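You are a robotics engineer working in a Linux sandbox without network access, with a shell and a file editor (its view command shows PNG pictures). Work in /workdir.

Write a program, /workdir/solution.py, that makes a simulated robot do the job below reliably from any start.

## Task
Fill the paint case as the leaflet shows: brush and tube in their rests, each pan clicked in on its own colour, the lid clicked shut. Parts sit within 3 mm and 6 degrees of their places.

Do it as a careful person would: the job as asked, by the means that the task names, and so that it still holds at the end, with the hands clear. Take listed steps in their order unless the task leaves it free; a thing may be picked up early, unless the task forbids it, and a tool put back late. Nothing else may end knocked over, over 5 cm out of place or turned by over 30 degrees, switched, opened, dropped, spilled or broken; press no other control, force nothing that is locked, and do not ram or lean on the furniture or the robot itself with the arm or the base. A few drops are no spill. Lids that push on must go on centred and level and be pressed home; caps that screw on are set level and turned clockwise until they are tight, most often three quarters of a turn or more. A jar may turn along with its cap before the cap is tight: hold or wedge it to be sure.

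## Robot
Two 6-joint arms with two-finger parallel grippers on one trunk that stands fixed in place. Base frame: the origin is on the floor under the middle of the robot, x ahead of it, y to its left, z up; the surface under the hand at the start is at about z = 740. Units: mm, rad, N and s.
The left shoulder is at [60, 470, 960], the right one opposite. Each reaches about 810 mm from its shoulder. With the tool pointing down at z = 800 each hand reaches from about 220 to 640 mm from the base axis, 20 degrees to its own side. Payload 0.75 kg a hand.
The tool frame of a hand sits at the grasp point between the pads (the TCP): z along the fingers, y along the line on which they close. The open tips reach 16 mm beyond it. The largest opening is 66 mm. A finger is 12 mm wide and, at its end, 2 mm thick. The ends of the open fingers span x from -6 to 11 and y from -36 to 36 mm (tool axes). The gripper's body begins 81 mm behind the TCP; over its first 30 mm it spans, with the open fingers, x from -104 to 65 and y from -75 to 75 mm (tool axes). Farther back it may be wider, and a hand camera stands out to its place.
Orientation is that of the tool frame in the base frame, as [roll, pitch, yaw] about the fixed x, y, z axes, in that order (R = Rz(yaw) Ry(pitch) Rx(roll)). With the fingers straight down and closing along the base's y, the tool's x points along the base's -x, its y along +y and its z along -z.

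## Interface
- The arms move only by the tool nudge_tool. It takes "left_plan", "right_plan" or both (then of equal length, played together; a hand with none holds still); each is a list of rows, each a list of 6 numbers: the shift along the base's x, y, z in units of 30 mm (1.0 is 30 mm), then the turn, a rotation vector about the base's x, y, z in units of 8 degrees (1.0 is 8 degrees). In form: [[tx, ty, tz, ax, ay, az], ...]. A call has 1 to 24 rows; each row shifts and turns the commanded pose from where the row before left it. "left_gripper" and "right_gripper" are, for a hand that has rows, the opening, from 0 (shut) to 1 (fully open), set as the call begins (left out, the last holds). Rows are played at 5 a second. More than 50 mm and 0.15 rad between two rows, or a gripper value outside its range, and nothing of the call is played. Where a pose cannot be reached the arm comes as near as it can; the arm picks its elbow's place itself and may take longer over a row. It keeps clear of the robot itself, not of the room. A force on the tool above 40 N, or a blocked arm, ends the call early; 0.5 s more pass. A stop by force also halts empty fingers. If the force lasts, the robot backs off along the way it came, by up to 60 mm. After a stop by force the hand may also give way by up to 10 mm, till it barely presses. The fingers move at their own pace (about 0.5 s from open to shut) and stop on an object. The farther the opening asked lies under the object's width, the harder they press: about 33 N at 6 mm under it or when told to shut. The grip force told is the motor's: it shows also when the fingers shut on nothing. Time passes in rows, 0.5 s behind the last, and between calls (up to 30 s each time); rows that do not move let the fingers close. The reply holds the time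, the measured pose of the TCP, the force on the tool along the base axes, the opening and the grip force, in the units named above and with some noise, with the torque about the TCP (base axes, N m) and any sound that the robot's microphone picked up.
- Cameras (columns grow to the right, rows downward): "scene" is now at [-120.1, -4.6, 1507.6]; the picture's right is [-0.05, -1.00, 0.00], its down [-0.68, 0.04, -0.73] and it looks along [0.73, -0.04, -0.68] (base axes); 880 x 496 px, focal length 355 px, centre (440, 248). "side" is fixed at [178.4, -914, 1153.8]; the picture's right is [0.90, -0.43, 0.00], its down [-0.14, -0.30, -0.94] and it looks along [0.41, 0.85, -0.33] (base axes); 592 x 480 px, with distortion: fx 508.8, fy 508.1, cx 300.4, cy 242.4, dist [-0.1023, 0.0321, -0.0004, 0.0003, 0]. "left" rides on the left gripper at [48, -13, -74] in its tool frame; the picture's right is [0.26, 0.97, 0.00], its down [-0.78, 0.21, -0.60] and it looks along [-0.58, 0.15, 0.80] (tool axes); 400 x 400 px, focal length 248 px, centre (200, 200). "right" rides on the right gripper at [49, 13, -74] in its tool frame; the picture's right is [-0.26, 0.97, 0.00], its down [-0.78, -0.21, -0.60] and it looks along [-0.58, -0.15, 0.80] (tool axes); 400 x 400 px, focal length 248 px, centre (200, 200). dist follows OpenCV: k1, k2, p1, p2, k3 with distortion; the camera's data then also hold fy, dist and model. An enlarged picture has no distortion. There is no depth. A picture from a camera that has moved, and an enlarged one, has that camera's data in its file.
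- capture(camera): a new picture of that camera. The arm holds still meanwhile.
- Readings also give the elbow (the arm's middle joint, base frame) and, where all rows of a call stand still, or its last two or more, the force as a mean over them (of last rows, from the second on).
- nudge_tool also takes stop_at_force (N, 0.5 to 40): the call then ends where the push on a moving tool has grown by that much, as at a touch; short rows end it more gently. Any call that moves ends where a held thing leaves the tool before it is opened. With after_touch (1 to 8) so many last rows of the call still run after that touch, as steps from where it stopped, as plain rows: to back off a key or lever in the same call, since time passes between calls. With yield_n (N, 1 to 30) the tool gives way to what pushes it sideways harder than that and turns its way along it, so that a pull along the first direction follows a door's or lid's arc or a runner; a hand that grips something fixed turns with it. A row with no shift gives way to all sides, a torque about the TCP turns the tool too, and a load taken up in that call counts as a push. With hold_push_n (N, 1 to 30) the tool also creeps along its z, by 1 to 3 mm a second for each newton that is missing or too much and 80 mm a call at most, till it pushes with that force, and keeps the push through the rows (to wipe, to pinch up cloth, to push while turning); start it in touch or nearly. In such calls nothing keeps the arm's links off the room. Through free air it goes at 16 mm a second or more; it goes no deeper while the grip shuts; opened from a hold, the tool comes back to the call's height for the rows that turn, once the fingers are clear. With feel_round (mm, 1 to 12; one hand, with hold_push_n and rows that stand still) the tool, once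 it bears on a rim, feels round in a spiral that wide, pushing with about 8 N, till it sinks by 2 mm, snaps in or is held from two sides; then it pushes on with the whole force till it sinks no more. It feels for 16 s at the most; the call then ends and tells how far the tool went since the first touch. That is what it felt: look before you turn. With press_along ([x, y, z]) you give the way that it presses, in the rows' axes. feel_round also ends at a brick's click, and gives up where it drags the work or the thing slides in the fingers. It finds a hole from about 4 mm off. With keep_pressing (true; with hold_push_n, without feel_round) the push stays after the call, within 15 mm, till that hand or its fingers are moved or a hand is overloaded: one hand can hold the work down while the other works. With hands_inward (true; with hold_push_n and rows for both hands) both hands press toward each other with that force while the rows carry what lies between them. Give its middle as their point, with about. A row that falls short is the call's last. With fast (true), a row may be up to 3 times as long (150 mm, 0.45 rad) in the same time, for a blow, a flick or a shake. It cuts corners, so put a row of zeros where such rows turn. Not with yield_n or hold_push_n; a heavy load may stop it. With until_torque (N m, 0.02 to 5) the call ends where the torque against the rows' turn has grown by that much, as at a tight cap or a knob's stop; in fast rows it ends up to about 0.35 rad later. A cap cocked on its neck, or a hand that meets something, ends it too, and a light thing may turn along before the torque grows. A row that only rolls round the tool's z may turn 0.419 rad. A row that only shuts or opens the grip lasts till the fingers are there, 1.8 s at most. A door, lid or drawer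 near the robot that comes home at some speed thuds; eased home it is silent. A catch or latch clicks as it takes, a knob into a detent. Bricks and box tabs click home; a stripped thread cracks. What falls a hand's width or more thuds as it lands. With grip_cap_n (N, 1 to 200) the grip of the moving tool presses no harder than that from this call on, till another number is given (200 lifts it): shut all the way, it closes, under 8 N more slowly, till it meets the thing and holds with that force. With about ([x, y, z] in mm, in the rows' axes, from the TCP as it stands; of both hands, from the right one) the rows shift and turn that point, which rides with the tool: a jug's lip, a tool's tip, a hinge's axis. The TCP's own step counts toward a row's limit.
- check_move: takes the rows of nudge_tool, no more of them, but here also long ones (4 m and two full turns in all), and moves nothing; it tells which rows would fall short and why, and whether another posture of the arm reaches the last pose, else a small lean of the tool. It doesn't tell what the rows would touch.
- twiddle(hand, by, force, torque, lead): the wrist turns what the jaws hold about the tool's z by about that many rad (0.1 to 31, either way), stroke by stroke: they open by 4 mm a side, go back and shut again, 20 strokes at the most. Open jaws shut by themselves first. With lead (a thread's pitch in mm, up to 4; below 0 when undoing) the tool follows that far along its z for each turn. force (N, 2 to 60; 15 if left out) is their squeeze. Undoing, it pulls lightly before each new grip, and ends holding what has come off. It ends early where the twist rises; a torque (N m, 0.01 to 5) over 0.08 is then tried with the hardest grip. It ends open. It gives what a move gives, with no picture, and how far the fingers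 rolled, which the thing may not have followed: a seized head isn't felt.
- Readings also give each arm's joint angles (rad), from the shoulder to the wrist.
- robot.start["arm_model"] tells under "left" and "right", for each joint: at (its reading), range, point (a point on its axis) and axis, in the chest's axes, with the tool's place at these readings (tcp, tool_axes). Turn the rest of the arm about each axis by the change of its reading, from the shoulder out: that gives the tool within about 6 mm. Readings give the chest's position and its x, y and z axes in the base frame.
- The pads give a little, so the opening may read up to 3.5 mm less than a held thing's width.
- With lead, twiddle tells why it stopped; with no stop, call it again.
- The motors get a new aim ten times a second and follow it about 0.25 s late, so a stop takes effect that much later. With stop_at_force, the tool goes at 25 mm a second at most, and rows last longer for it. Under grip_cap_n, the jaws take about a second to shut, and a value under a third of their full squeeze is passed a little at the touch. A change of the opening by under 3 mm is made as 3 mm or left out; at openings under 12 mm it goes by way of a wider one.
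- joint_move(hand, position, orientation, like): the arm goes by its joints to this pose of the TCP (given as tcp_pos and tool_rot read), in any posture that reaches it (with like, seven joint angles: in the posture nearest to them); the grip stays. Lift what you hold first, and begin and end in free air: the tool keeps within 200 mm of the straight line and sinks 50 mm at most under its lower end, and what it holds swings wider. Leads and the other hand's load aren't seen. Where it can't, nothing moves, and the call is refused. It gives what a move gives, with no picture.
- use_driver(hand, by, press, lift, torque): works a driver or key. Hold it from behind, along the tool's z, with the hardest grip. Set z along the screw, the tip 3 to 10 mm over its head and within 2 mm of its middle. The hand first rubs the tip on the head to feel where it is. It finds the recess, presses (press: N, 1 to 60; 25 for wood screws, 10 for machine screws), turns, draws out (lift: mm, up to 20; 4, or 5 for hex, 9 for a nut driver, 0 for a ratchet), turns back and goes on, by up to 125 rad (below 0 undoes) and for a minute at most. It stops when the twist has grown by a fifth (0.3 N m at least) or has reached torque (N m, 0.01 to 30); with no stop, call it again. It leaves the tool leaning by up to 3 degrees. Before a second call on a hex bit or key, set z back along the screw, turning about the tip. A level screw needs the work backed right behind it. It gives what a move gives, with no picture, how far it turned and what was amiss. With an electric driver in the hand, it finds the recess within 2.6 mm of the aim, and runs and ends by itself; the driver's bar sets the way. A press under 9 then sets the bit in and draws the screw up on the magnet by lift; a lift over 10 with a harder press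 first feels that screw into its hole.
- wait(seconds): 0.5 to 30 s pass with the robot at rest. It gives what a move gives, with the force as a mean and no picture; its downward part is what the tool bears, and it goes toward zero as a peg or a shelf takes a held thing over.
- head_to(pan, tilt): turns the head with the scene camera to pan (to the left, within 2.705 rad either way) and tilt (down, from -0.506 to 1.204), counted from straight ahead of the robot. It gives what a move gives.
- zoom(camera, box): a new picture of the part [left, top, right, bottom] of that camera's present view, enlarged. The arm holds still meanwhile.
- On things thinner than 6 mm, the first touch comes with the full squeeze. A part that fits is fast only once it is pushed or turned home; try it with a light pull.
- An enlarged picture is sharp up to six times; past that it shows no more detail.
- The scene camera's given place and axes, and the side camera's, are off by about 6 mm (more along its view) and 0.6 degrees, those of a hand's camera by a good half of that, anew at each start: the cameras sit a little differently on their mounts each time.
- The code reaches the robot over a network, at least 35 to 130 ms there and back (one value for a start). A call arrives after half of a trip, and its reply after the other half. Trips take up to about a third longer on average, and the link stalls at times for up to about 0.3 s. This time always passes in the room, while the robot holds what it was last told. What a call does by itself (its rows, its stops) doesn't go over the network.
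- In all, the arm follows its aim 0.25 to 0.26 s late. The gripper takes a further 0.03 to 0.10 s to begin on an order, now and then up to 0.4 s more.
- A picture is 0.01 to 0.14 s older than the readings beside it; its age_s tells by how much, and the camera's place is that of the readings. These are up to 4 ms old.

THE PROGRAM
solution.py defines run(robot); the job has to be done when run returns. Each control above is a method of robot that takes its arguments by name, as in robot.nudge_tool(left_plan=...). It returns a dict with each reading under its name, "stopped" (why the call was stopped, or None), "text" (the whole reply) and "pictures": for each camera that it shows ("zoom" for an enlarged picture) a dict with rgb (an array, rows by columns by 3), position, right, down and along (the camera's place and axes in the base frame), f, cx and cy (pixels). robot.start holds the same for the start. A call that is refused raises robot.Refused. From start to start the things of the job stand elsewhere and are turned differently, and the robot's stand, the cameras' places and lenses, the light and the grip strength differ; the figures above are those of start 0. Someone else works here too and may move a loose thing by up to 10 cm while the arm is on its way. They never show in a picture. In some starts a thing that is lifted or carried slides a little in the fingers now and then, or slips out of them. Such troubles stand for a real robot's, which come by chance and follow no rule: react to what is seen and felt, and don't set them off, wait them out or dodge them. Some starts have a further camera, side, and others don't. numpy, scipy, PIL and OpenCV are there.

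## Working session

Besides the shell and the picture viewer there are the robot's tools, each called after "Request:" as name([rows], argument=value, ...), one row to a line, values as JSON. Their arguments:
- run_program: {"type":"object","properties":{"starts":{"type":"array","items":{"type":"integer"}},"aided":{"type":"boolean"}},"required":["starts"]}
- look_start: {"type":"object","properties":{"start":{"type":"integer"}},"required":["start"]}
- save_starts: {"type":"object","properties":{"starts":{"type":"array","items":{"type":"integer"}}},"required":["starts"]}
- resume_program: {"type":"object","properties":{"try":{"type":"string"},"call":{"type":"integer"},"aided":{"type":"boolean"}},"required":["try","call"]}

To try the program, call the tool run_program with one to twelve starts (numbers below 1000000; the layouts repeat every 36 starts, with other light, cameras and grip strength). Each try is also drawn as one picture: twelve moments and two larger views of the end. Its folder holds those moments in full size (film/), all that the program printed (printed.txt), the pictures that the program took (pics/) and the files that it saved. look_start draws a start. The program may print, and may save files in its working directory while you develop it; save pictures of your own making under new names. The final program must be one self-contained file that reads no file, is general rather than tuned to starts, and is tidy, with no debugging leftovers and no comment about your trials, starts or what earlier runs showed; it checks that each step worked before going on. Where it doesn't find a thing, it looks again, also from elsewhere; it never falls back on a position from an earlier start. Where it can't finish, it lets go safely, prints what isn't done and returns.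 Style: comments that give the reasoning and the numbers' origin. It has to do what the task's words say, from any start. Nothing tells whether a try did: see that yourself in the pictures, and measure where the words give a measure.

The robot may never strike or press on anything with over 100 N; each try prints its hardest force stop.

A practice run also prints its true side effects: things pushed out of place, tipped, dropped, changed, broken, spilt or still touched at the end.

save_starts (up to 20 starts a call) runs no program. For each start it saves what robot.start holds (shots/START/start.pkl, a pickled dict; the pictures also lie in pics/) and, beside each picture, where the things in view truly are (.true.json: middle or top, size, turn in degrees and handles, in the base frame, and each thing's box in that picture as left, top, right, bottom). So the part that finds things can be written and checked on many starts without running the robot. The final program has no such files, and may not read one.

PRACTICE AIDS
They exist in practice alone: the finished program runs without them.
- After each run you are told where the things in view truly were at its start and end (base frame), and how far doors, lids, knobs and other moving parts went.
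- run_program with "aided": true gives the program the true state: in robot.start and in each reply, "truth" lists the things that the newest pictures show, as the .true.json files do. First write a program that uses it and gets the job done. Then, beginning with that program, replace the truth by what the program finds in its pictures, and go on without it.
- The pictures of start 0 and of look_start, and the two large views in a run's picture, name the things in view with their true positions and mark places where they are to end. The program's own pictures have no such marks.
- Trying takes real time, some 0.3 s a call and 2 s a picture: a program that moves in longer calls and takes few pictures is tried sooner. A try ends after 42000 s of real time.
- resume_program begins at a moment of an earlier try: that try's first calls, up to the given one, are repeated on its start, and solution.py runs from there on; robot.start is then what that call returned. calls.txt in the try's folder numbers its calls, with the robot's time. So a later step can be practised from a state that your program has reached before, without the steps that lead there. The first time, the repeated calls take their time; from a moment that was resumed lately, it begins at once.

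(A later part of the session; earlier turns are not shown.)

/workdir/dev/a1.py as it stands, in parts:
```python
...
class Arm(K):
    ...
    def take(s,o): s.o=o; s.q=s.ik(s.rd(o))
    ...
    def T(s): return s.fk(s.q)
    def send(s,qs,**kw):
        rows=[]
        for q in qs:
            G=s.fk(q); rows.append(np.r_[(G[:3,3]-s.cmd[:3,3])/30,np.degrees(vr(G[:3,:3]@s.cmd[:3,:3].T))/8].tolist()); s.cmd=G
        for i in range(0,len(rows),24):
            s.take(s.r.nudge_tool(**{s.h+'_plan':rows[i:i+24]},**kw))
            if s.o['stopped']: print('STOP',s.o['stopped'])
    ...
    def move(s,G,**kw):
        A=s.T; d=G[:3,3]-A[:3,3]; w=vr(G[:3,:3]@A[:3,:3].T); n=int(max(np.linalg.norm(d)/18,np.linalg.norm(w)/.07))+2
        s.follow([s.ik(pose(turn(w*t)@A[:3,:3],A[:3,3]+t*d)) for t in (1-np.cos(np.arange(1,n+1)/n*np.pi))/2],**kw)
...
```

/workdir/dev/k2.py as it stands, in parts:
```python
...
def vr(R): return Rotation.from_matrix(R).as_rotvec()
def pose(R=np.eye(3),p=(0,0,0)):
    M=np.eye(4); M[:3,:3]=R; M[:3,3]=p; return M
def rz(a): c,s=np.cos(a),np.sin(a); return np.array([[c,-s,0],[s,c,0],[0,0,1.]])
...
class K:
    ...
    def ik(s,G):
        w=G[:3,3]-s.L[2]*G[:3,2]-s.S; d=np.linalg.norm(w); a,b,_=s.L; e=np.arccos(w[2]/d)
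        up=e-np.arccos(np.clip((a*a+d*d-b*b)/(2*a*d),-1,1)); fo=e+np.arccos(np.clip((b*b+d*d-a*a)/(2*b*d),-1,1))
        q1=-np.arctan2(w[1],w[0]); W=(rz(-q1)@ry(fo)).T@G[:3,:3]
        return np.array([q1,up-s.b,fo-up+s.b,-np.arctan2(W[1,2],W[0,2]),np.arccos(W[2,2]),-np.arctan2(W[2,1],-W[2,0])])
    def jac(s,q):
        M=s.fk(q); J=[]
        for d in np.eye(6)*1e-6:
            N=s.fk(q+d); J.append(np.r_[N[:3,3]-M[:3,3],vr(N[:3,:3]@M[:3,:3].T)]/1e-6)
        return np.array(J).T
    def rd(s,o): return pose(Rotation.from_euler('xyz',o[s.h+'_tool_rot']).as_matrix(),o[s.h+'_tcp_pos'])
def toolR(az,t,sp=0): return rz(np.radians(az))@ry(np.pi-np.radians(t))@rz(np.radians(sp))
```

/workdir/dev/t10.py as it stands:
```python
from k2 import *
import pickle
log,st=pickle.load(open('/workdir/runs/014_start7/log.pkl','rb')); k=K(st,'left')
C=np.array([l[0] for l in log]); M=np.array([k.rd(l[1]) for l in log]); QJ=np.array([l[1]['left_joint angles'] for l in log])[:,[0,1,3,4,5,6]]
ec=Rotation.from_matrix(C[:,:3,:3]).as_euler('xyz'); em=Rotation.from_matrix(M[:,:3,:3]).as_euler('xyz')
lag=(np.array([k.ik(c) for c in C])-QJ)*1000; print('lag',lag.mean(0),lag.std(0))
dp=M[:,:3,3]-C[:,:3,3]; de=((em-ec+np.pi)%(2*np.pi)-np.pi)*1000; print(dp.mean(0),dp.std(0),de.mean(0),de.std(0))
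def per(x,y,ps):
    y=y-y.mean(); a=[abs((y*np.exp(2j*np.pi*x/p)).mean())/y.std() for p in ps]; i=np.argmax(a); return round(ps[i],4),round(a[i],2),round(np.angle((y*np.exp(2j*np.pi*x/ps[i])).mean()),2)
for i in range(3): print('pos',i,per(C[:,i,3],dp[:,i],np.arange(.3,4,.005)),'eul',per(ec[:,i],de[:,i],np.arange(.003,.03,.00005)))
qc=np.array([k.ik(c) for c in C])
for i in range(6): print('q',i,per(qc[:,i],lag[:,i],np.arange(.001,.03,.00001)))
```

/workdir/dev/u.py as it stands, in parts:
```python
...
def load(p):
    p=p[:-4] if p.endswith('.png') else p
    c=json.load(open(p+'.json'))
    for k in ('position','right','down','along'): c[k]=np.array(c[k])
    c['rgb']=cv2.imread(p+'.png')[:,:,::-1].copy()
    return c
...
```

```bash
cd /workdir/dev; cat >> t10.py <<'E'
X=np.c_[dp,de]; X=X-X.mean(0)
print('autocorr',[(np.corrcoef(X[1:,i],X[:-1,i])[0,1]).round(2) for i in range(6)])
print(np.corrcoef(X.T))
D=qc-qc.mean(0); P=np.r_[D[:1]*0,np.diff(qc,axis=0)]
for name,F in(('q',D),('q+prev',np.c_[D,P])):
    A=np.c_[F,np.ones(len(F))]; r=X-A@np.linalg.lstsq(A,X,rcond=None)[0]; print(name,r.std(0))
for i in range(0,70,2): print(X[i].round(1),(lag[i]-lag.mean(0)).round(1))
E
python t10.py | tail -46
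```

```text
q 4 (np.float64(0.0063), np.float64(0.21), np.float64(2.52))
q 5 (np.float64(0.0099), np.float64(0.27), np.float64(-1.92))
autocorr [np.float64(0.3), np.float64(0.28), np.float64(0.02), np.float64(-0.19), np.float64(0.1), np.float64(-0.07)]
[[ 1.    0.02  0.41  0.01  0.07 -0.03]
 [ 0.02  1.   -0.19 -0.04 -0.42 -0.11]
 [ 0.41 -0.19  1.    0.01  0.29 -0.09]
 [ 0.01 -0.04  0.01  1.    0.09  0.53]
 [ 0.07 -0.42  0.29  0.09  1.   -0.12]
 [-0.03 -0.11 -0.09  0.53 -0.12  1.  ]]
q [0.61 0.66 0.62 2.18 2.34 2.66]
q+prev [0.6  0.62 0.59 2.12 2.15 2.53]
[ 0.9  1.7  0.2  1.4 -0.4 -1.2] [ 5.   3.9 -5.7 -4.5  2.8  7.4]
[ 0.1  1.2 -0.4 -0.3 -5.2 -0.6] [ 1.6  0.8 -2.3 -0.6 -2.3  3.3]
[ 0.7  0.8  0.8 -0.4 -4.4 -2. ] [ 2.3  0.6  3.7 -0.8 -8.2  4.8]
[ 0.5 -0.2  0.7 -6.8  0.2 -5.5] [-1.3 -0.1  3.   7.1 -1.9  0.3]
[ 0.5  0.2 -0.2  1.1  1.9 -1.2] [ 2.1  0.2 -1.1 -3.3  2.2  6. ]
[ 0.1 -0.1  0.2  2.6 -3.3  7.2] [ 0.3 -2.6  3.5 -1.7 -3.8 -5. ]
[ 0.6 -0.2  0.2  1.3 -2.7  0.8] [ 1.5 -2.   6.5 -2.6 -5.7  0.3]
[-0.4  0.9 -1.   0.2 -3.1  2.8] [ 0.2 -1.  -1.4  0.8 -1.8 -0.6]
[ 0.8 -0.3  0.4  2.   1.7 -0.5] [ 1.4 -0.6  1.5 -3.6 -0.7  5. ]
[ 0.5  0.7 -0.5 -4.1  0.7 -4.7] [ 0.5  1.1 -3.4  2.5  1.3  4.5]
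[-0.1  0.5  0.2 -2.  -0.5 -5.6] [ 1.   1.6 -0.5  1.1 -1.4  2.9]
[ 0.4  0.5 -0.2  1.7  1.7  2.9] [ 2.8  1.3 -3.6 -2.3  3.1 -0.1]
[-0.3 -0.4 -0.6 -0.4  1.2  0.8] [-1.7  1.1 -1.2  1.9  3.6 -2.9]
[-0.7 -0.1 -0.1  0.6  2.9 -1.9] [-1.9  2.2 -5.6 -1.6  5.4  1.5]
[ 1.5 -0.6  0.1 -2.7 -0.3  0.6] [ 0.3 -3.5  6.4  4.8 -3.7 -2.4]
[ 1.   0.6  0.1  0.1 -1.5  2.6] [ 1.  -1.1  2.   0.8 -5.  -2.7]
[-0.5 -0.5 -0.5  2.8  1.6  1.6] [-1.5 -1.2 -1.8 -2.1  2.9 -1.9]
[-1.6  0.7 -0.5  0.1 -0.7  1.5] [-2.8  4.7 -8.4 -0.3  5.6 -2.4]
[ 0.8  0.2  0.4  1.2 -1.4 -1.8] [ 3.4 -0.3  2.2 -6.  -3.7  6.9]
[ 0.1 -0.7  1.3 -3.5  0.7 -0.2] [-2.2 -0.6  4.2  6.5 -4.3 -5.8]
[-1.2 -0.7 -0.  -1.2 -0.9  1.1] [-3.9 -0.7 -0.1  0.4 -0.6 -4.5]
[-0.3 -1.   0.8  1.8  4.6  3. ] [-1.7  0.4 -0.7 -0.5  3.2 -2.9]
[-0.5 -0.5 -0.2  2.4  1.8 -1.1] [-0.6  0.7  0.3 -1.   3.3  0.2]
[-0.2 -0.1  1.7  2.3  4.   0.5] [-0.1  4.5 -2.8 -4.7  2.7  3.6]
[-0.   0.2 -0.4 -0.6 -2.7  4.1] [-1.2 -1.8  1.6  3.  -4.1 -4.8]
[-1.3  0.7 -0.9  0.4 -7.   3.4] [-1.1 -0.9  0.3  1.  -4.6 -5.2]
[-0.5 -0.4 -0.2  1.1  1.4  1.7] [-0.7  0.2 -3.   1.3  3.6 -5.4]
[-0.2 -0.7 -0.   2.4  0.4  2.3] [-1.  -1.9  1.6 -0.3  1.1 -3.4]
[ 0.3 -0.5 -0.  -0.6  2.9 -4.1] [ 0.3 -1.4 -1.1 -0.2  3.8  4.9]
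[-0.4 -0.1 -1.  -2.5  3.3 -2.7] [-1.2  1.9 -7.7  1.5  9.5 -0.4]
[-1.3 -1.1  0.1 -1.3 -0.5  3.8] [-4.  -2.6  3.   3.7 -2.6 -9.5]
[-1.   0.1 -0.1  1.2 -1.6  0.8] [ 0.3  0.8 -0.5 -1.  -2.4 -2.3]
[ 0.4 -0.  -0.9  3.5 -1.7  5.1] [ 0.9 -2.4  2.9 -3.2 -2.8 -0.5]
[ 0.1 -0.  -0.2 -2.3  2.9  2.6] [-2.4  0.3 -2.   6.6  4.9 -6.9]
[-0.4 -0.3 -0.1  1.1  2.4 -2. ] [-1.1  0.3 -0.8 -1.6  2.4  2.5]
```

```bash
cd /workdir/dev; cat > t11.py <<'E'
exec(open('t10.py').read().split("def per")[0])
def scan(X,Y,kmax,dk):
    g=np.arange(-kmax,kmax,dk); K_=np.stack(np.meshgrid(g,g,g[g>=0]),-1).reshape(-1,3); K_=K_[np.linalg.norm(K_,axis=1)>kmax/12]
    Y=(Y-Y.mean(0))/Y.std(); out=[]
    for Kc in np.array_split(K_,40):
        a=np.exp(2j*np.pi*Kc@X.T)@Y/len(X); out.append(np.linalg.norm(a,axis=1))
    a=np.concatenate(out); i=np.argsort(-a)[:4]; return [(K_[j].round(3).tolist(),a[j].round(2)) for j in i]
P=C[:,:3,3]; print('abs',scan(P,dp,1.2,.025))
print('rel meas',scan(P[1:]-M[:-1,:3,3],dp[1:],1.2,.025))
print('rel cmd',scan(P[1:]-P[:-1],dp[1:],1.2,.025))
W=Rotation.from_matrix(C[:,:3,:3]@C[0,:3,:3].T).as_rotvec()*1000; dw=Rotation.from_matrix(M[:,:3,:3]@C[:,:3,:3].transpose(0,2,1)).as_rotvec()*1000
print('abs',scan(W,dw,.3,.006))
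print('rel cmd',scan(W[1:]-W[:-1],dw[1:],.3,.006))
print('rel meas',scan(W[1:]-W[:-1]-dw[:-1],dw[1:],.3,.006))
E
python t11.py
```

```text
lag [-0.76 -6.07 -4.23  4.68  4.44 -1.93] [1.81 2.12 3.73 3.04 3.77 3.81]
[-0.31  0.97 -4.31] [0.68 0.68 0.65] [-3.58 -5.07 -1.21] [2.23 2.48 2.76]
abs [([0.45, -0.875, 0.025], np.float64(0.15)), ([-0.3, 0.5, 0.95], np.float64(0.15)), ([0.8, 0.85, 0.5], np.float64(0.14)), ([-0.325, -0.1, 1.175], np.float64(0.14))]
rel meas [([-0.0, -0.6, 0.475], np.float64(0.14)), ([0.7, 0.25, 0.725], np.float64(0.14)), ([-0.925, -0.975, 0.2], np.float64(0.14)), ([0.725, 0.025, 0.475], np.float64(0.14))]
rel cmd [([-0.95, 0.85, 0.1], np.float64(0.15)), ([0.325, -0.775, 0.925], np.float64(0.15)), ([1.15, -0.075, 0.875], np.float64(0.14)), ([0.9, -0.925, 0.425], np.float64(0.14))]
abs [([-0.012, 0.21, 0.234], np.float64(0.32)), ([0.216, 0.108, 0.06], np.float64(0.31)), ([0.21, 0.108, 0.06], np.float64(0.3)), ([-0.138, 0.156, 0.102], np.float64(0.3))]
rel cmd [([0.024, 0.054, 0.246], np.float64(0.32)), ([-0.078, -0.198, 0.294], np.float64(0.31)), ([0.168, 0.012, 0.06], np.float64(0.31)), ([-0.168, -0.294, 0.018], np.float64(0.31))]
rel meas [([-0.096, -0.084, 0.024], np.float64(0.33)), ([0.042, 0.06, 0.048], np.float64(0.32)), ([0.246, 0.264, 0.186], np.float64(0.32)), ([-0.024, -0.288, 0.12], np.float64(0.31))]
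```

```bash
cd /workdir; cat > solution.py <<'E'
import sys; sys.path.insert(0,'/workdir/dev')
from a1 import *
import pickle
def run(robot):
    rng=np.random.default_rng(0); robot.head_to(pan=0,tilt=.85)
    L,R=Arm(robot,'left'),Arm(robot,'right')
    for A,y in((R,-450),(L,450)):
        G=pose(toolR(0,0),[250,y,1020]); q=A.ik(G)*[-1 if y<0 else 1,1,1,1,1,-1 if y<0 else 1]
        o=robot.joint_move(hand=A.h,position=[250,y,1020],orientation=[np.pi,0,np.pi],like=np.insert(q,2,0).tolist()); A.take(o); A.cmd=G
    L.mid[1:3]=-.017,-.006
    G=pose(toolR(-60,18),[330,0,860]); L.move(G); q0=L.ik(G); d=np.array([.02,.045,.035,.04,.03,.05])
    def test(tag,f,n=12,**kw):
        E=[]
        for i in range(n):
            L.send(f(),**kw); E.append(np.r_[L.T[:3,3]-L.cmd[:3,3],1000*vr(L.T[:3,:3]@L.cmd[:3,:3].T)])
        E=np.array(E[1:]); print(tag,E.mean(0),E.std(0),L.o['time_s'])
    def tr(s,still=1):
        p=rng.normal(0,s,3); return [L.ik(pose(p=p+t*np.array([10,10,35]))@G) for t in [.5,1,1,.5,0]+[0]*still]
    test('A',lambda:[q0-d/2,q0-d,q0-d,q0-d/2,q0,q0])
    test('B',lambda:tr(0))
    test('C',lambda:tr(4),20)
    test('C0',lambda:tr(4,0),20)
    test('C6',lambda:tr(4,8),14)
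    test('D',lambda:tr(4),14,stop_at_force=35)
    def slow():
        p=rng.normal(0,4,3); return [L.ik(pose(p=p+t*np.array([10,10,35]))@G) for t in [.5,1,1,.7,.4,.2,.15,.1,.06,.03,.01,0]]
    test('slow',slow,16)
E
```

```text
(no output)
```

Request:
run_program(starts=[7], aided=true)

```text
start 7: the program ran to its end; ended at 270 s after 113 calls; force stops 0; side effects: none; picture: runs/015_start7/film.png
truly, at the start (base frame, mm): paint case middle [475.0, 60.0, 747.0], turned -173.0 degrees; short brush middle [638.0, 401.0, 754.0], turned -87.0 degrees; paint tube middle [454.0, 254.0, 751.0], turned 46.0 degrees; teal paint pan middle [437.0, 421.0, 751.0], turned 93.0 degrees; red paint pan middle [471.0, 376.0, 751.0], turned -75.0 degrees; black paint pan middle [570.0, 272.0, 751.0], turned 25.0 degrees; yellow paint pan middle [502.0, 424.0, 751.0], turned 93.0 degrees; purple paint pan middle [523.0, 359.0, 751.0], turned -155.0 degrees; white paint pan middle [516.0, 298.0, 751.0], turned -165.0 degrees; green paint pan middle [567.0, 427.0, 751.0], turned 93.0 degrees; pink paint pan middle [600.0, 341.0, 751.0], turned 93.0 degrees; blue paint pan middle [447.0, -156.0, 751.0], turned 84.0 degrees; brown paint pan middle [513.0, -162.0, 751.0], turned 84.0 degrees; orange paint pan middle [567.0, -199.0, 751.0], turned -171.0 degrees; grey paint pan middle [644.0, -175.0, 751.0], turned 84.0 degrees; case lid middle [532.0, -302.0, 762.0], turned -6.0 degrees
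truly, at the end (base frame, mm): paint case middle [475.0, 60.0, 747.0], turned -173.0 degrees; short brush middle [638.0, 401.0, 754.0], turned -87.0 degrees; paint tube middle [454.0, 254.0, 751.0], turned 46.0 degrees; teal paint pan middle [437.0, 421.0, 751.0], turned 93.0 degrees; red paint pan middle [471.0, 376.0, 751.0], turned -75.0 degrees; black paint pan middle [570.0, 272.0, 751.0], turned 25.0 degrees; yellow paint pan middle [502.0, 424.0, 751.0], turned 93.0 degrees; purple paint pan middle [523.0, 359.0, 751.0], turned -155.0 degrees; white paint pan middle [516.0, 298.0, 751.0], turned -165.0 degrees; green paint pan middle [567.0, 427.0, 751.0], turned 93.0 degrees; pink paint pan middle [600.0, 341.0, 751.0], turned 93.0 degrees; blue paint pan middle [447.0, -156.0, 751.0], turned 84.0 degrees; brown paint pan middle [513.0, -162.0, 751.0], turned 84.0 degrees; orange paint pan middle [567.0, -199.0, 751.0], turned -171.0 degrees; grey paint pan middle [644.0, -175.0, 751.0], turned 84.0 degrees; case lid middle [532.0, -302.0, 762.0], turned -6.0 degrees
A [-0.02  1.62 -4.3   8.29  0.12 -2.37] [0.53 0.56 0.66 2.04 2.88 2.46] 33.5
B [-1.03  2.58 -4.43  9.47  5.91  0.94] [0.61 0.39 0.42 1.   0.5  0.86] 54.6
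C [-0.84  2.53 -4.18  8.99  5.59  1.29] [0.53 0.45 0.44 0.68 0.63 0.6 ] 89.9
C0 [-0.92  2.43 -3.72  8.94  5.67  1.36] [0.44 0.51 0.47 0.82 0.57 0.31] 121.1
C6 [-0.77  2.81 -4.4   9.72  5.34  1.38] [0.46 0.34 0.29 0.81 0.76 1.11] 165.4
D [-0.34  3.23 -4.1   9.46  5.78  2.91] [0.59 0.42 0.53 0.89 0.58 0.99] 222.2
slow [-0.11  3.5  -4.69 10.34  6.41  3.36] [0.25 0.29 0.5  1.13 0.6  0.51] 269.8
```

```bash
cd /workdir
cat > solution.py <<'E'
import sys; sys.path.insert(0,'/workdir/dev')
from a1 import *
import pickle
def run(robot):
    rng=np.random.default_rng(0); robot.head_to(pan=0,tilt=.85)
    L,R=Arm(robot,'left'),Arm(robot,'right')
    def park(A,y):
        G=pose(toolR(0,0),[250,y,1020]); q=A.ik(G)*[-1 if y<0 else 1,1,1,1,1,-1 if y<0 else 1]
        o=robot.joint_move(hand=A.h,position=[250,y,1020],orientation=[np.pi,0,np.pi],like=np.insert(q,2,0).tolist()); A.take(o); A.cmd=G; A.mid[:]=0; A.mid[1:3]=-.017,-.006
    park(R,-450);park(L,450); log=[]
    for A,sg in((L,1),(R,-1)):
      for G in (pose(toolR(-60*sg,18),[330,0,880]),pose(toolR(-25*sg,0),[400,300*sg,880])):
        A.move(G); q0=A.ik(G); d=np.array([.02,.045,-.04,.05,.05,.06]); E={1:[],-1:[]}
        for i in range(12):
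            s=1 if i%2 else -1; A.send([q0-s*d*t for t in(.5,1,1,.7,.4,.2,.1,.03,0)]); E[s].append((q0-A.q)*1000)
        a,b=np.mean(E[1],0),np.mean(E[-1],0); print(A.h,'mid',(a+b)/2,'play',(a-b)/2*np.sign(d),'sd',np.std(E[1],0))
      if sg==1:
        G=pose(toolR(-62,20),[305,-40,830]); A.move(G,left_gripper=0.); E=[]
        for i in range(12):
            A.take(robot.nudge_tool(left_plan=[[0,0,.5,0,0,0]]*2+[[0,0,-.25,0,0,0]]*4)); E.append(A.T[:3,3]-A.cmd[:3,3])
        print('pure z',np.std(E[1:],0))
        G[2,3]=785; A.move(G)
        for i in range(40):
            A.cmd[2,3]-=3; A.take(robot.nudge_tool(left_plan=[[0,0,-.1,0,0,0]]+[[0]*6]*3)); log.append((A.cmd.copy(),{k:v for k,v in A.o.items() if k not in('pictures','truth')}))
            if A.o['stopped'] or A.o['left_ft_force'][2]>26: break
        A.take(robot.nudge_tool(left_plan=[[0,0,1,0,0,0]]*5))
      park(A,450*sg)
    pickle.dump((log,{a:b for a,b in robot.start.items() if a!='pictures'}),open('log.pkl','wb'))
E
cat > dev/t12.py <<'E'
from k2 import *
import pickle,sys
log,st=pickle.load(open(sys.argv[1]+'/log.pkl','rb')); k=K(st,'left')
for c,o in log:
    M=k.rd(o); q=k.ik(M); J=k.jac(q); F=np.array(o['left_mean force']); 
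    print(round(c[2,3],1),(rz(q[0])@(M[:3,3]-c[:3,3])).round(1),M[2,3],'lag',((k.ik(c)-q)*1000).round(0),'F',(rz(q[0])@F).round(1),'JF',(J[:3].T@F/1000).round(2),o['left_wrist_torque'])
E
```

```text
(no output)
```

Request:
run_program(starts=[0,5], aided=true)

```text
start 0: the program ran to its end; ended at 200 s after 91 calls; force stops 0; side effects: none; picture: runs/016_start0/film.png
truly, at the start (base frame, mm): paint case middle [540.0, -77.0, 747.0], turned -50.0 degrees; short brush middle [699.0, 314.0, 754.0], turned -89.0 degrees; paint tube middle [649.0, 213.0, 751.0], turned -12.0 degrees; teal paint pan middle [498.0, 340.0, 751.0], turned 91.0 degrees; red paint pan middle [500.0, 265.0, 751.0], turned 91.0 degrees; black paint pan middle [501.0, 190.0, 751.0], turned 91.0 degrees; yellow paint pan middle [563.0, 341.0, 751.0], turned 91.0 degrees; purple paint pan middle [557.0, 246.0, 751.0], turned -151.0 degrees; white paint pan middle [576.0, 180.0, 751.0], turned -102.0 degrees; green paint pan middle [628.0, 342.0, 751.0], turned 91.0 degrees; pink paint pan middle [630.0, 267.0, 751.0], turned 91.0 degrees; blue paint pan middle [481.0, -283.0, 751.0], turned 89.0 degrees; brown paint pan middle [547.0, -313.0, 751.0], turned -108.0 degrees; orange paint pan middle [601.0, -293.0, 751.0], turned 56.0 degrees; grey paint pan middle [672.0, -303.0, 751.0], turned 175.0 degrees; case lid middle [578.0, -422.0, 762.0], turned -1.0 degrees
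truly, at the end (base frame, mm): paint case middle [540.0, -77.0, 747.0], turned -50.0 degrees; short brush middle [699.0, 314.0, 754.0], turned -89.0 degrees; paint tube middle [649.0, 213.0, 751.0], turned -12.0 degrees; teal paint pan middle [498.0, 340.0, 751.0], turned 91.0 degrees; red paint pan middle [500.0, 265.0, 751.0], turned 91.0 degrees; black paint pan middle [501.0, 190.0, 751.0], turned 91.0 degrees; yellow paint pan middle [563.0, 341.0, 751.0], turned 91.0 degrees; purple paint pan middle [557.0, 246.0, 751.0], turned -151.0 degrees; white paint pan middle [576.0, 180.0, 751.0], turned -102.0 degrees; green paint pan middle [628.0, 342.0, 751.0], turned 91.0 degrees; pink paint pan middle [630.0, 267.0, 751.0], turned 91.0 degrees; blue paint pan middle [481.0, -283.0, 751.0], turned 89.0 degrees; brown paint pan middle [547.0, -313.0, 751.0], turned -108.0 degrees; orange paint pan middle [601.0, -293.0, 751.0], turned 56.0 degrees; grey paint pan middle [672.0, -303.0, 751.0], turned 175.0 degrees; case lid middle [578.0, -422.0, 762.0], turned -1.0 degrees
left mid [ -0.71 -20.85  -6.97   1.06  -3.16  -1.37] play [ 2.21 15.64  8.52  4.32  4.37  2.18] sd [0.94 1.26 2.97 2.15 2.39 2.35]
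left mid [  0.35 -17.69  -0.79  -0.29  -7.76  -0.41] play [ 1.8  12.96  8.9   3.83  4.93  1.78] sd [1.75 1.77 2.71 2.95 3.09 2.52]
pure z [0.19 0.4  0.46]
right mid [  1.29 -19.74 -10.42  -2.29   0.16   2.77] play [ 2.47 15.18  6.13  3.51  2.63  0.45] sd [1.31 1.56 3.52 2.12 2.47 4.39]
right mid [ -0.57 -10.43 -12.96  -0.76   1.45  -2.52] play [ 2.41 12.06  6.55  2.88  3.13  1.3 ] sd [1.3  2.02 2.58 1.43 2.39 2.7 ]

start 5: the program ran to its end; ended at 205 s after 94 calls; force stops 0; side effects: none; picture: runs/016_start5/film.png
truly, at the start (base frame, mm): paint case middle [511.0, -14.0, 747.0], turned -84.0 degrees; short brush middle [650.0, 346.0, 754.0], turned -90.0 degrees; paint tube middle [650.0, 215.0, 754.0], turned -90.0 degrees; teal paint pan middle [450.0, 375.0, 751.0], turned 90.0 degrees; red paint pan middle [490.0, 271.0, 751.0], turned 19.0 degrees; black paint pan middle [450.0, 225.0, 751.0], turned 90.0 degrees; yellow paint pan middle [515.0, 375.0, 751.0], turned 90.0 degrees; purple paint pan middle [549.0, 322.0, 751.0], turned 15.0 degrees; white paint pan middle [552.0, 263.0, 751.0], turned -88.0 degrees; green paint pan middle [580.0, 375.0, 751.0], turned 90.0 degrees; pink paint pan middle [566.0, 210.0, 751.0], turned -167.0 degrees; blue paint pan middle [446.0, -228.0, 751.0], turned 90.0 degrees; brown paint pan middle [512.0, -228.0, 751.0], turned 90.0 degrees; orange paint pan middle [578.0, -228.0, 751.0], turned 90.0 degrees; grey paint pan middle [635.0, -261.0, 751.0], turned 83.0 degrees; case lid middle [545.0, -365.0, 762.0], turned 0.0 degrees
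truly, at the end (base frame, mm): paint case middle [511.0, -14.0, 747.0], turned -84.0 degrees; short brush middle [650.0, 346.0, 754.0], turned -90.0 degrees; paint tube middle [650.0, 215.0, 754.0], turned -90.0 degrees; teal paint pan middle [450.0, 375.0, 751.0], turned 90.0 degrees; red paint pan middle [490.0, 271.0, 751.0], turned 19.0 degrees; black paint pan middle [450.0, 225.0, 751.0], turned 90.0 degrees; yellow paint pan middle [515.0, 375.0, 751.0], turned 90.0 degrees; purple paint pan middle [549.0, 322.0, 751.0], turned 15.0 degrees; white paint pan middle [552.0, 263.0, 751.0], turned -88.0 degrees; green paint pan middle [580.0, 375.0, 751.0], turned 90.0 degrees; pink paint pan middle [566.0, 210.0, 751.0], turned -167.0 degrees; blue paint pan middle [446.0, -228.0, 751.0], turned 90.0 degrees; brown paint pan middle [512.0, -228.0, 751.0], turned 90.0 degrees; orange paint pan middle [578.0, -228.0, 751.0], turned 90.0 degrees; grey paint pan middle [635.0, -261.0, 751.0], turned 83.0 degrees; case lid middle [545.0, -365.0, 762.0], turned 0.0 degrees
left mid [ -0.18 -19.78  -6.62   1.37  -3.34  -1.14] play [ 1.83 15.53  9.18  3.59  5.57  1.08] sd [0.72 1.72 3.2  1.74 2.06 2.95]
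left mid [  1.11 -14.28  -4.68  -0.12  -3.95   1.43] play [ 1.05 11.56  7.73  4.56  3.99  1.48] sd [2.   1.38 1.98 1.59 2.52 4.11]
pure z [0.4  0.45 0.39]
right mid [  0.4  -18.81 -10.29  -0.65  -0.56  -0.38] play [ 2.21 15.78  9.78  3.33  5.18  2.18] sd [0.36 2.06 3.88 2.39 3.79 1.27]
right mid [ -2.82 -11.6  -10.87   2.29  -0.4   -4.8 ] play [ 2.22 11.5   7.88  3.04  3.86  2.27] sd [1.15 1.53 2.3  1.62 2.75 2.8 ]
```

```bash
cd /workdir/dev; python t12.py ../runs/016_start0
```

```text
794.7 [ -6.9   0.8 -10.2] 784.5 lag [  3. -13.  -5. -10. -16.   9.] F [-1.7  0.2  0.6] JF [-0.14 -0.06  0.4  -0.03  0.27  0.  ] [0.11, 0.0, -0.01]
791.7 [-5.5  0.8 -7. ] 784.7 lag [  3.  -8.  -6.  -9. -12.   8.] F [-2.2  0.1  1.4] JF [-0.09 -0.38  0.36 -0.02  0.32  0.  ] [0.1, 0.0, -0.04]
788.7 [-4.9  0.7 -6.3] 782.4 lag [  3.  -8.  -2.  -9. -15.   8.] F [-2.3 -0.1  1.7] JF [ 0.03 -0.57  0.27  0.01  0.31  0.  ] [0.13, 0.02, 0.02]
785.7 [-4.9  0.4 -6. ] 779.7 lag [  2.  -7.  -4.  -9. -12.   7.] F [-2.1 -0.2  1.8] JF [ 0.09 -0.64  0.17  0.02  0.26  0.  ] [0.14, 0.02, 0.04]
782.7 [-4.5  0.6 -5.6] 777.1 lag [  4.  -7.  -2. -13. -14.  12.] F [-2.2 -0.1  1.3] JF [ 0.07 -0.33  0.39  0.02  0.33  0.  ] [0.11, 0.01, 0.01]
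779.7 [-4.6  0.4 -5.9] 773.8 lag [  3.  -7.  -2. -13. -13.  11.] F [-2.   0.1  1.8] JF [-0.05 -0.66  0.16 -0.01  0.25  0.  ] [0.1, 0.06, 0.0]
776.7 [-4.3  0.4 -4.4] 772.3 lag [  3.  -4.  -3. -13. -12.  11.] F [-0.4 -0.1  1.6] JF [ 0.06 -0.85 -0.36  0.01 -0.03  0.  ] [0.13, 0.07, -0.04]
773.7 [-4.7  0.3 -5.3] 768.4 lag [  3.  -6.  -2. -11. -14.  10.] F [-1.4  0.4  1.4] JF [-0.22 -0.55  0.06 -0.04  0.17  0.  ] [0.09, 0.08, -0.01]
770.7 [-4.4  0.3 -5.5] 765.2 lag [  3.  -7.  -3. -13. -12.  11.] F [-1.2  0.2  1.3] JF [-0.09 -0.5   0.04 -0.02  0.14  0.  ] [0.09, 0.07, 0.02]
767.7 [-4.1  0.4 -5.2] 762.5 lag [  3.  -6.  -2. -13. -11.  12.] F [-1.1  0.   1.5] JF [-0.03 -0.64 -0.07 -0.01  0.1   0.  ] [0.07, 0.11, 0.03]
764.7 [-4.8  0.4 -3.9] 760.8 lag [  3.  -2.  -5. -14. -14.  12.] F [-2.6  0.2  4.3] JF [-0.11 -1.95 -0.41 -0.02  0.18  0.  ] [0.15, 0.04, 0.01]
761.7 [-4.4  0.3 -0.9] 760.8 lag [  3.   4.  -6. -13. -16.  12.] F [-6.6  0.3  9.7] JF [-0.16 -4.2  -0.61 -0.04  0.55  0.  ] [0.26, 0.11, 0.04]
758.7 [-3.7  0.3  2.1] 760.8 lag [  2.   9.  -4.  -9. -20.   8.] F [-10.4   0.   14.1] JF [-0.04 -5.93 -0.59 -0.02  0.94  0.  ] [0.22, 0.15, 0.02]
755.7 [-3.2  0.2  5.1] 760.8 lag [  1.  14.  -4.  -6. -26.   5.] F [-13.6  -0.1  18.1] JF [ 0.02 -7.58 -0.69 -0.01  1.24  0.  ] [0.33, 0.19, 0.02]
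752.7 [-2.9  0.2  7.7] 760.4 lag [  2.  20.  -4.  -8. -28.   9.] F [-17.7  -0.2  22.8] JF [ 0.05 -9.43 -0.64 -0.    1.67  0.  ] [0.45, 0.27, 0.01]
749.7 [-1.6 -0.1 10.7] 760.4 lag [  1.  24.  -3.  -7. -29.   7.] F [-18.7  -0.3  25. ] JF [  0.12 -10.54  -1.     0.01   1.66   0.  ] [0.47, 0.28, 0.01]
746.7 [-0.7 -0.  14. ] 760.7 lag [  1.  30.  -3.  -7. -31.   7.] F [-21.8  -0.4  27.6] JF [  0.15 -11.41  -0.7    0.01   2.03   0.  ] [0.52, 0.26, 0.02]
```

```bash
cd /workdir
cat > dev/p1_arm.py <<'E'
import cv2
import numpy as np
from scipy.optimize import least_squares
from scipy.spatial.transform import Rotation


class Trouble(Exception):
    """A step did not go as planned; the job looks again and retries."""


# ---------------------------------------------------------------- geometry

def turn(vector):
    return cv2.Rodrigues(np.asarray(vector, float))[0]


def turn_vector(matrix):
    return Rotation.from_matrix(matrix).as_rotvec()


def about_x(a):
    return np.array([[1, 0, 0], [0, np.cos(a), -np.sin(a)], [0, np.sin(a), np.cos(a)]])


def about_y(a):
    return np.array([[np.cos(a), 0, np.sin(a)], [0, 1, 0], [-np.sin(a), 0, np.cos(a)]])


def about_z(a):
    return np.array([[np.cos(a), -np.sin(a), 0], [np.sin(a), np.cos(a), 0], [0, 0, 1]])


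def frame(position=(0, 0, 0), axes=np.eye(3)):
    pose = np.eye(4)
    pose[:3, :3], pose[:3, 3] = axes, position
    return pose


def flat(x, y, z, yaw=0.0):
    return frame((x, y, z), about_z(yaw))


def offset(six):
    """The pose of a shift (first three numbers) and a rotation vector (last three)."""
    return frame(six[:3], turn(six[3:]))


def difference(pose, other):
    """The six numbers for which pose @ offset(six) is other."""
    between = inverse(pose) @ other
    return np.r_[between[:3, 3], turn_vector(between[:3, :3])]


def inverse(pose):
    return frame(-pose[:3, 3] @ pose[:3, :3], pose[:3, :3].T)


def apply(pose, points):
    return points @ pose[:3, :3].T + pose[:3, 3]


def raised(pose, by):
    return frame((0, 0, by)) @ pose


def yaw_of(pose):
    return np.arctan2(pose[1, 0], pose[0, 0])


def wrap(angle):
    return (angle + np.pi) % (2 * np.pi) - np.pi


def leaning(azimuth, lean, spin=0.0):
    """Tool axes with the fingers leaning from straight down toward an azimuth."""
    return about_z(azimuth) @ about_y(np.pi - lean) @ about_z(spin)


norm, rad = np.linalg.norm, np.radians


# ---------------------------------------------------------------- the arms

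# The middle of the fingers' ends in the tool frame. All hand poses below refer to this point.
TIP = frame((3.6, 0, 16.75))
FULL_OPENING = 66.0

# The soft joints, shoulder to wrist, measured with the hand 540 mm out: how far the command has
# to lead a joint to carry the arm's weight (SAG) and to beat its friction (PLAY), in rad, and
# how stiff the joint is, in N mm per rad.
SAG = np.array([0, -20, -8, 0, -2, 0]) * 1e-3
PLAY = np.array([2, 15, 8.5, 3.5, 4.5, 1.5]) * 1e-3
STIFFNESS = np.array([200, 300, 230, 60, 80, 40]) * 1e3


class Arm:
    """One arm in closed form, with its soft joints made to arrive where they are sent.

    Joint angles are as read, with the waist and the two rolls counted the left arm's way.
    `errors` is what the true angles have on top; the calibration finds it.
    """

    def __init__(self, robot, side):
        self.robot, self.side = robot, side
        model = robot.start["arm_model"][side]
        points = np.array(model["point"])
        upper = points[3] - points[1]
        self.shoulder = points[1] + robot.start["chest position"]
        self.lengths = norm([upper, points[5] - points[3], model["tcp"] - points[5]], axis=1)
        self.crank = np.arctan2(np.cross((0, 0, 1), upper) @ model["axis"][1], upper[2]) - model["at"][1]
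        self.limits = np.array(model["range"])[[0, 1, 3, 4, 5, 6]]
        self.errors = np.zeros(6)
        self.trim = np.zeros(6)
        self.command = None
        self.take(robot.start)

    # -- kinematics

    def forward(self, q):
        waist = about_z(-q[0])
        forearm = waist @ about_y(q[1] + q[2])
        tool = forearm @ about_z(-q[3]) @ about_y(q[4]) @ about_z(-q[5])
        upper = waist @ about_y(q[1] + self.crank)
        return frame(self.shoulder + self.lengths @ [upper[:, 2], forearm[:, 2], tool[:, 2]], tool)

    def backward(self, tool):
        a, b, c = self.lengths
        wrist = tool[:3, 3] - c * tool[:3, 2] - self.shoulder
        d = norm(wrist)
        slope = np.arccos(wrist[2] / d)
        upper = slope - np.arccos(min(1, (a * a + d * d - b * b) / (2 * a * d)))
        forearm = slope + np.arccos(min(1, (b * b + d * d - a * a) / (2 * b * d)))
        waist = -np.arctan2(wrist[1], wrist[0])
        rest = (about_z(-waist) @ about_y(forearm)).T @ tool[:3, :3]
        return np.array([waist, upper - self.crank, forearm - upper + self.crank,
                         -np.arctan2(rest[1, 2], rest[0, 2]), np.arccos(rest[2, 2]),
                         -np.arctan2(rest[2, 1], -rest[2, 0])])

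    def hand_at(self, q):
        return self.forward(q + self.errors) @ TIP

    def joints_for(self, hand):
        return self.backward(hand @ inverse(TIP)) - self.errors

    def room(self, q):
        """How far (rad) a posture is from the joints' limits, a straight elbow and a straight wrist."""
        return min(*(q - self.limits[:, 0]), *(self.limits[:, 1] - q), q[2] - self.crank - 0.25, q[4] - 0.2)

    def levers(self, q):
        """The fingertips' shift for each joint's turn, mm per rad, one row a joint."""
        here = self.hand_at(q)[:3, 3]
        return np.array([self.hand_at(q + step)[:3, 3] - here for step in np.eye(6) * 1e-5]) * 1e5

    def bearing(self, point):
        return np.arctan2(point[1] - self.shoulder[1], point[0] - self.shoulder[0])

    # -- readings

    def take(self, reply):
        self.reply = reply
        axes = Rotation.from_euler("xyz", reply[self.side + "_tool_rot"]).as_matrix()
        self.q = self.backward(frame(reply[self.side + "_tcp_pos"], axes))
        self.width = reply[self.side + "_width"]
        self.force = np.array(reply.get(self.side + "_mean force", reply[self.side + "_ft_force"]))

    @property
    def hand(self):
        return self.hand_at(self.q)

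    # -- moving

    def lead(self, q, heading=0):
        """The joint command that holds the arm at q, or drives it there with the joints' heading."""
        load = np.ones(6)
        load[1] = norm(self.forward(q)[:2, 3] - self.shoulder[:2]) / 540
        return q + self.trim + SAG * load + heading * PLAY * (0.25 + 0.75 * load)

    def send(self, commands, **options):
        """Play joint commands as rows, and return the replies' text."""
        rows = []
        for q in commands:
            goal = self.forward(q)
            shift = goal[:3, 3] - self.command[:3, 3]
            swing = turn_vector(goal[:3, :3] @ self.command[:3, :3].T)
            parts = int(max(norm(shift) / 48, norm(swing) / 0.14)) + 1
            rows += [(np.r_[shift / 30, swing / rad(8)] / parts).round(7).tolist()] * parts
            self.command = goal
        text = ""
        for first in range(0, len(rows), 24):
            self.take(self.robot.nudge_tool(**{self.side + "_plan": rows[first:first + 24]}, **options))
            text += self.reply["text"]
            if self.reply["stopped"]:
                self.command = self.forward(self.q)
                raise Trouble(f"the {self.side} arm stopped: {self.reply['stopped']}")
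        return text

    def follow(self, path, opening=None):
        """Drive the joints along a path and leave them in the middle of their play, where they don't creep."""
        commands, heading, last = [], np.zeros(6), self.q
        for q in path:
            heading = np.where(abs(q - last) > 1e-5, np.sign(q - last), heading)
            commands.append(self.lead(q, heading))
            last = q
        options = {} if opening is None else {self.side + "_gripper": opening / FULL_OPENING}
        self.send(commands + [commands[-1], self.lead(last)], **options)
        # Half of each miss is noise, the other half is worth keeping.
        self.trim += 0.5 * np.clip(last - self.q, -0.012, 0.012)

    def line(self, start, goal, steps=None):
        """Joint angles along a straight line on which a level load stays level; None if there is none."""
        change = goal[:3, :3] @ start[:3, :3].T
        twist = np.arctan2(change[1, 0] - change[0, 1], change[0, 0] + change[1, 1])
        swing = turn_vector(about_z(-twist) @ change)
        shift = goal[:3, 3] - start[:3, 3]
        for yaw in (twist, twist - np.copysign(2 * np.pi, twist)):
            count = steps or int(max(norm(shift) / 20, (abs(yaw) + norm(swing)) / 0.08)) + 3
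            path = np.array([self.joints_for(frame(start[:3, 3] + t * shift,
                                                   about_z(t * yaw) @ turn(t * swing) @ start[:3, :3]))
                             for t in eased(count)])
            if abs(np.diff(path, axis=0)).max() < 1.5 and min(map(self.room, path[1:])) > 0:
                return path[1:]
        return None

    def go(self, *hands, opening=None):
        """Straight lines through the given hand poses."""
        paths = [self.line(start, goal) for start, goal in zip((self.hand,) + hands, hands)]
        if any(path is None for path in paths):
            raise Trouble(f"the {self.side} arm has no straight way there")
        self.follow(np.vstack(paths), opening)

    def swing(self, hand, opening=None):
        """By the joints to a hand pose: for the empty hand in free air."""
        change = self.joints_for(hand) - self.q
        count = int(max(norm(hand[:3, 3] - self.hand[:3, 3]) / 26, abs(change).max() / 0.1)) + 3
        self.follow(self.q + eased(count)[1:, None] * change, opening)

    def home(self):
        """Out of the scene camera's view. This is an absolute move, so the command is known after it."""
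        side = np.sign(self.shoulder[1])
        tool = frame((250, 450 * side, 1020), leaning(0, 0))
        like = np.insert(self.backward(tool) * (side, 1, 1, side, 1, side), 2, 0)
        self.take(self.robot.joint_move(hand=self.side, position=tool[:3, 3].tolist(),
                                        orientation=[np.pi, 0, np.pi], like=like.tolist()))
        self.command = tool


def eased(count):
    return (1 - np.cos(np.arange(count + 1) / count * np.pi)) / 2
E
cat > solution.py <<'E'
import sys; sys.path.insert(0,'/workdir/dev')
from p1_arm import *
import pickle
def run(robot):
    robot.head_to(pan=0,tilt=.8); log=[]
    L,R=Arm(robot,'left'),Arm(robot,'right'); truth={t['name']:t for t in robot.start['truth']}
    def cap(tag,A):
        p=robot.capture(camera=A.side)['pictures'][A.side]; log.append((tag,A.side,A.width,p))
    for A in L,R: A.home()
    for A in L,R: cap('fingers',A)
    p=robot.capture(camera='scene')['pictures']['scene']; log.append(('scene',None,0,p))
    P=np.array([[215,0,740],[790,0,780]])-p['position']; v=p['cy']+p['f']*(P@p['down'])/(P@p['along']); h=v[0]-v[1]; w=h*880/496
    for u in (p['cx']-w+4,p['cx']-4):
        o=robot.zoom(camera='scene',box=[int(u),int(v[1]),int(u+w),int(v[0])]); log.append(('tile',None,0,o['pictures']['zoom']))
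        truth.update({t['name']:t for t in o.get('truth',[])})
    def view(A,point,dist,lean,spin,da=0,opening=66):
        for l in range(lean,70,3):
            G=frame(point,leaning(A.bearing(point)+rad(da),rad(l),rad(spin)))@frame((0,0,-dist))
            if A.room(A.joints_for(G))>.05: A.swing(G,opening); return True
    c=truth['paint case']['centre']
    for A in L,R:
        for dist,lean,spin,da in((210,15,0,0),(150,35,0,0),(230,0,70,20),(170,10,-70,-20)):
            if view(A,c,dist+(60 if np.hypot(*(c-A.shoulder)[:2])>700 else 0),lean,spin,da): cap('case',A)
        for name in (('white paint pan','black paint pan','red paint pan','paint tube','short brush') if A is L else ('grey paint pan','blue paint pan','case lid')):
            t=np.array(truth[name]['centre']); G=raised(A.hand,max(0,860-A.hand[2,3])); 
            spin=0
            if 'pan' not in name: spin=np.degrees(wrap(2*(A.bearing(t)-rad(truth[name]['yaw'])))/2)
            A.swing(G)
            if view(A,t+(0,0,20 if 'lid' in name else 0),55,12,spin): cap(name,A)
        A.swing(raised(A.hand,80)); A.home()
    pickle.dump((log,{a:b for a,b in robot.start.items() if a!='pictures'},truth),open('log.pkl','wb'))
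E
```

```text
(no output)
```

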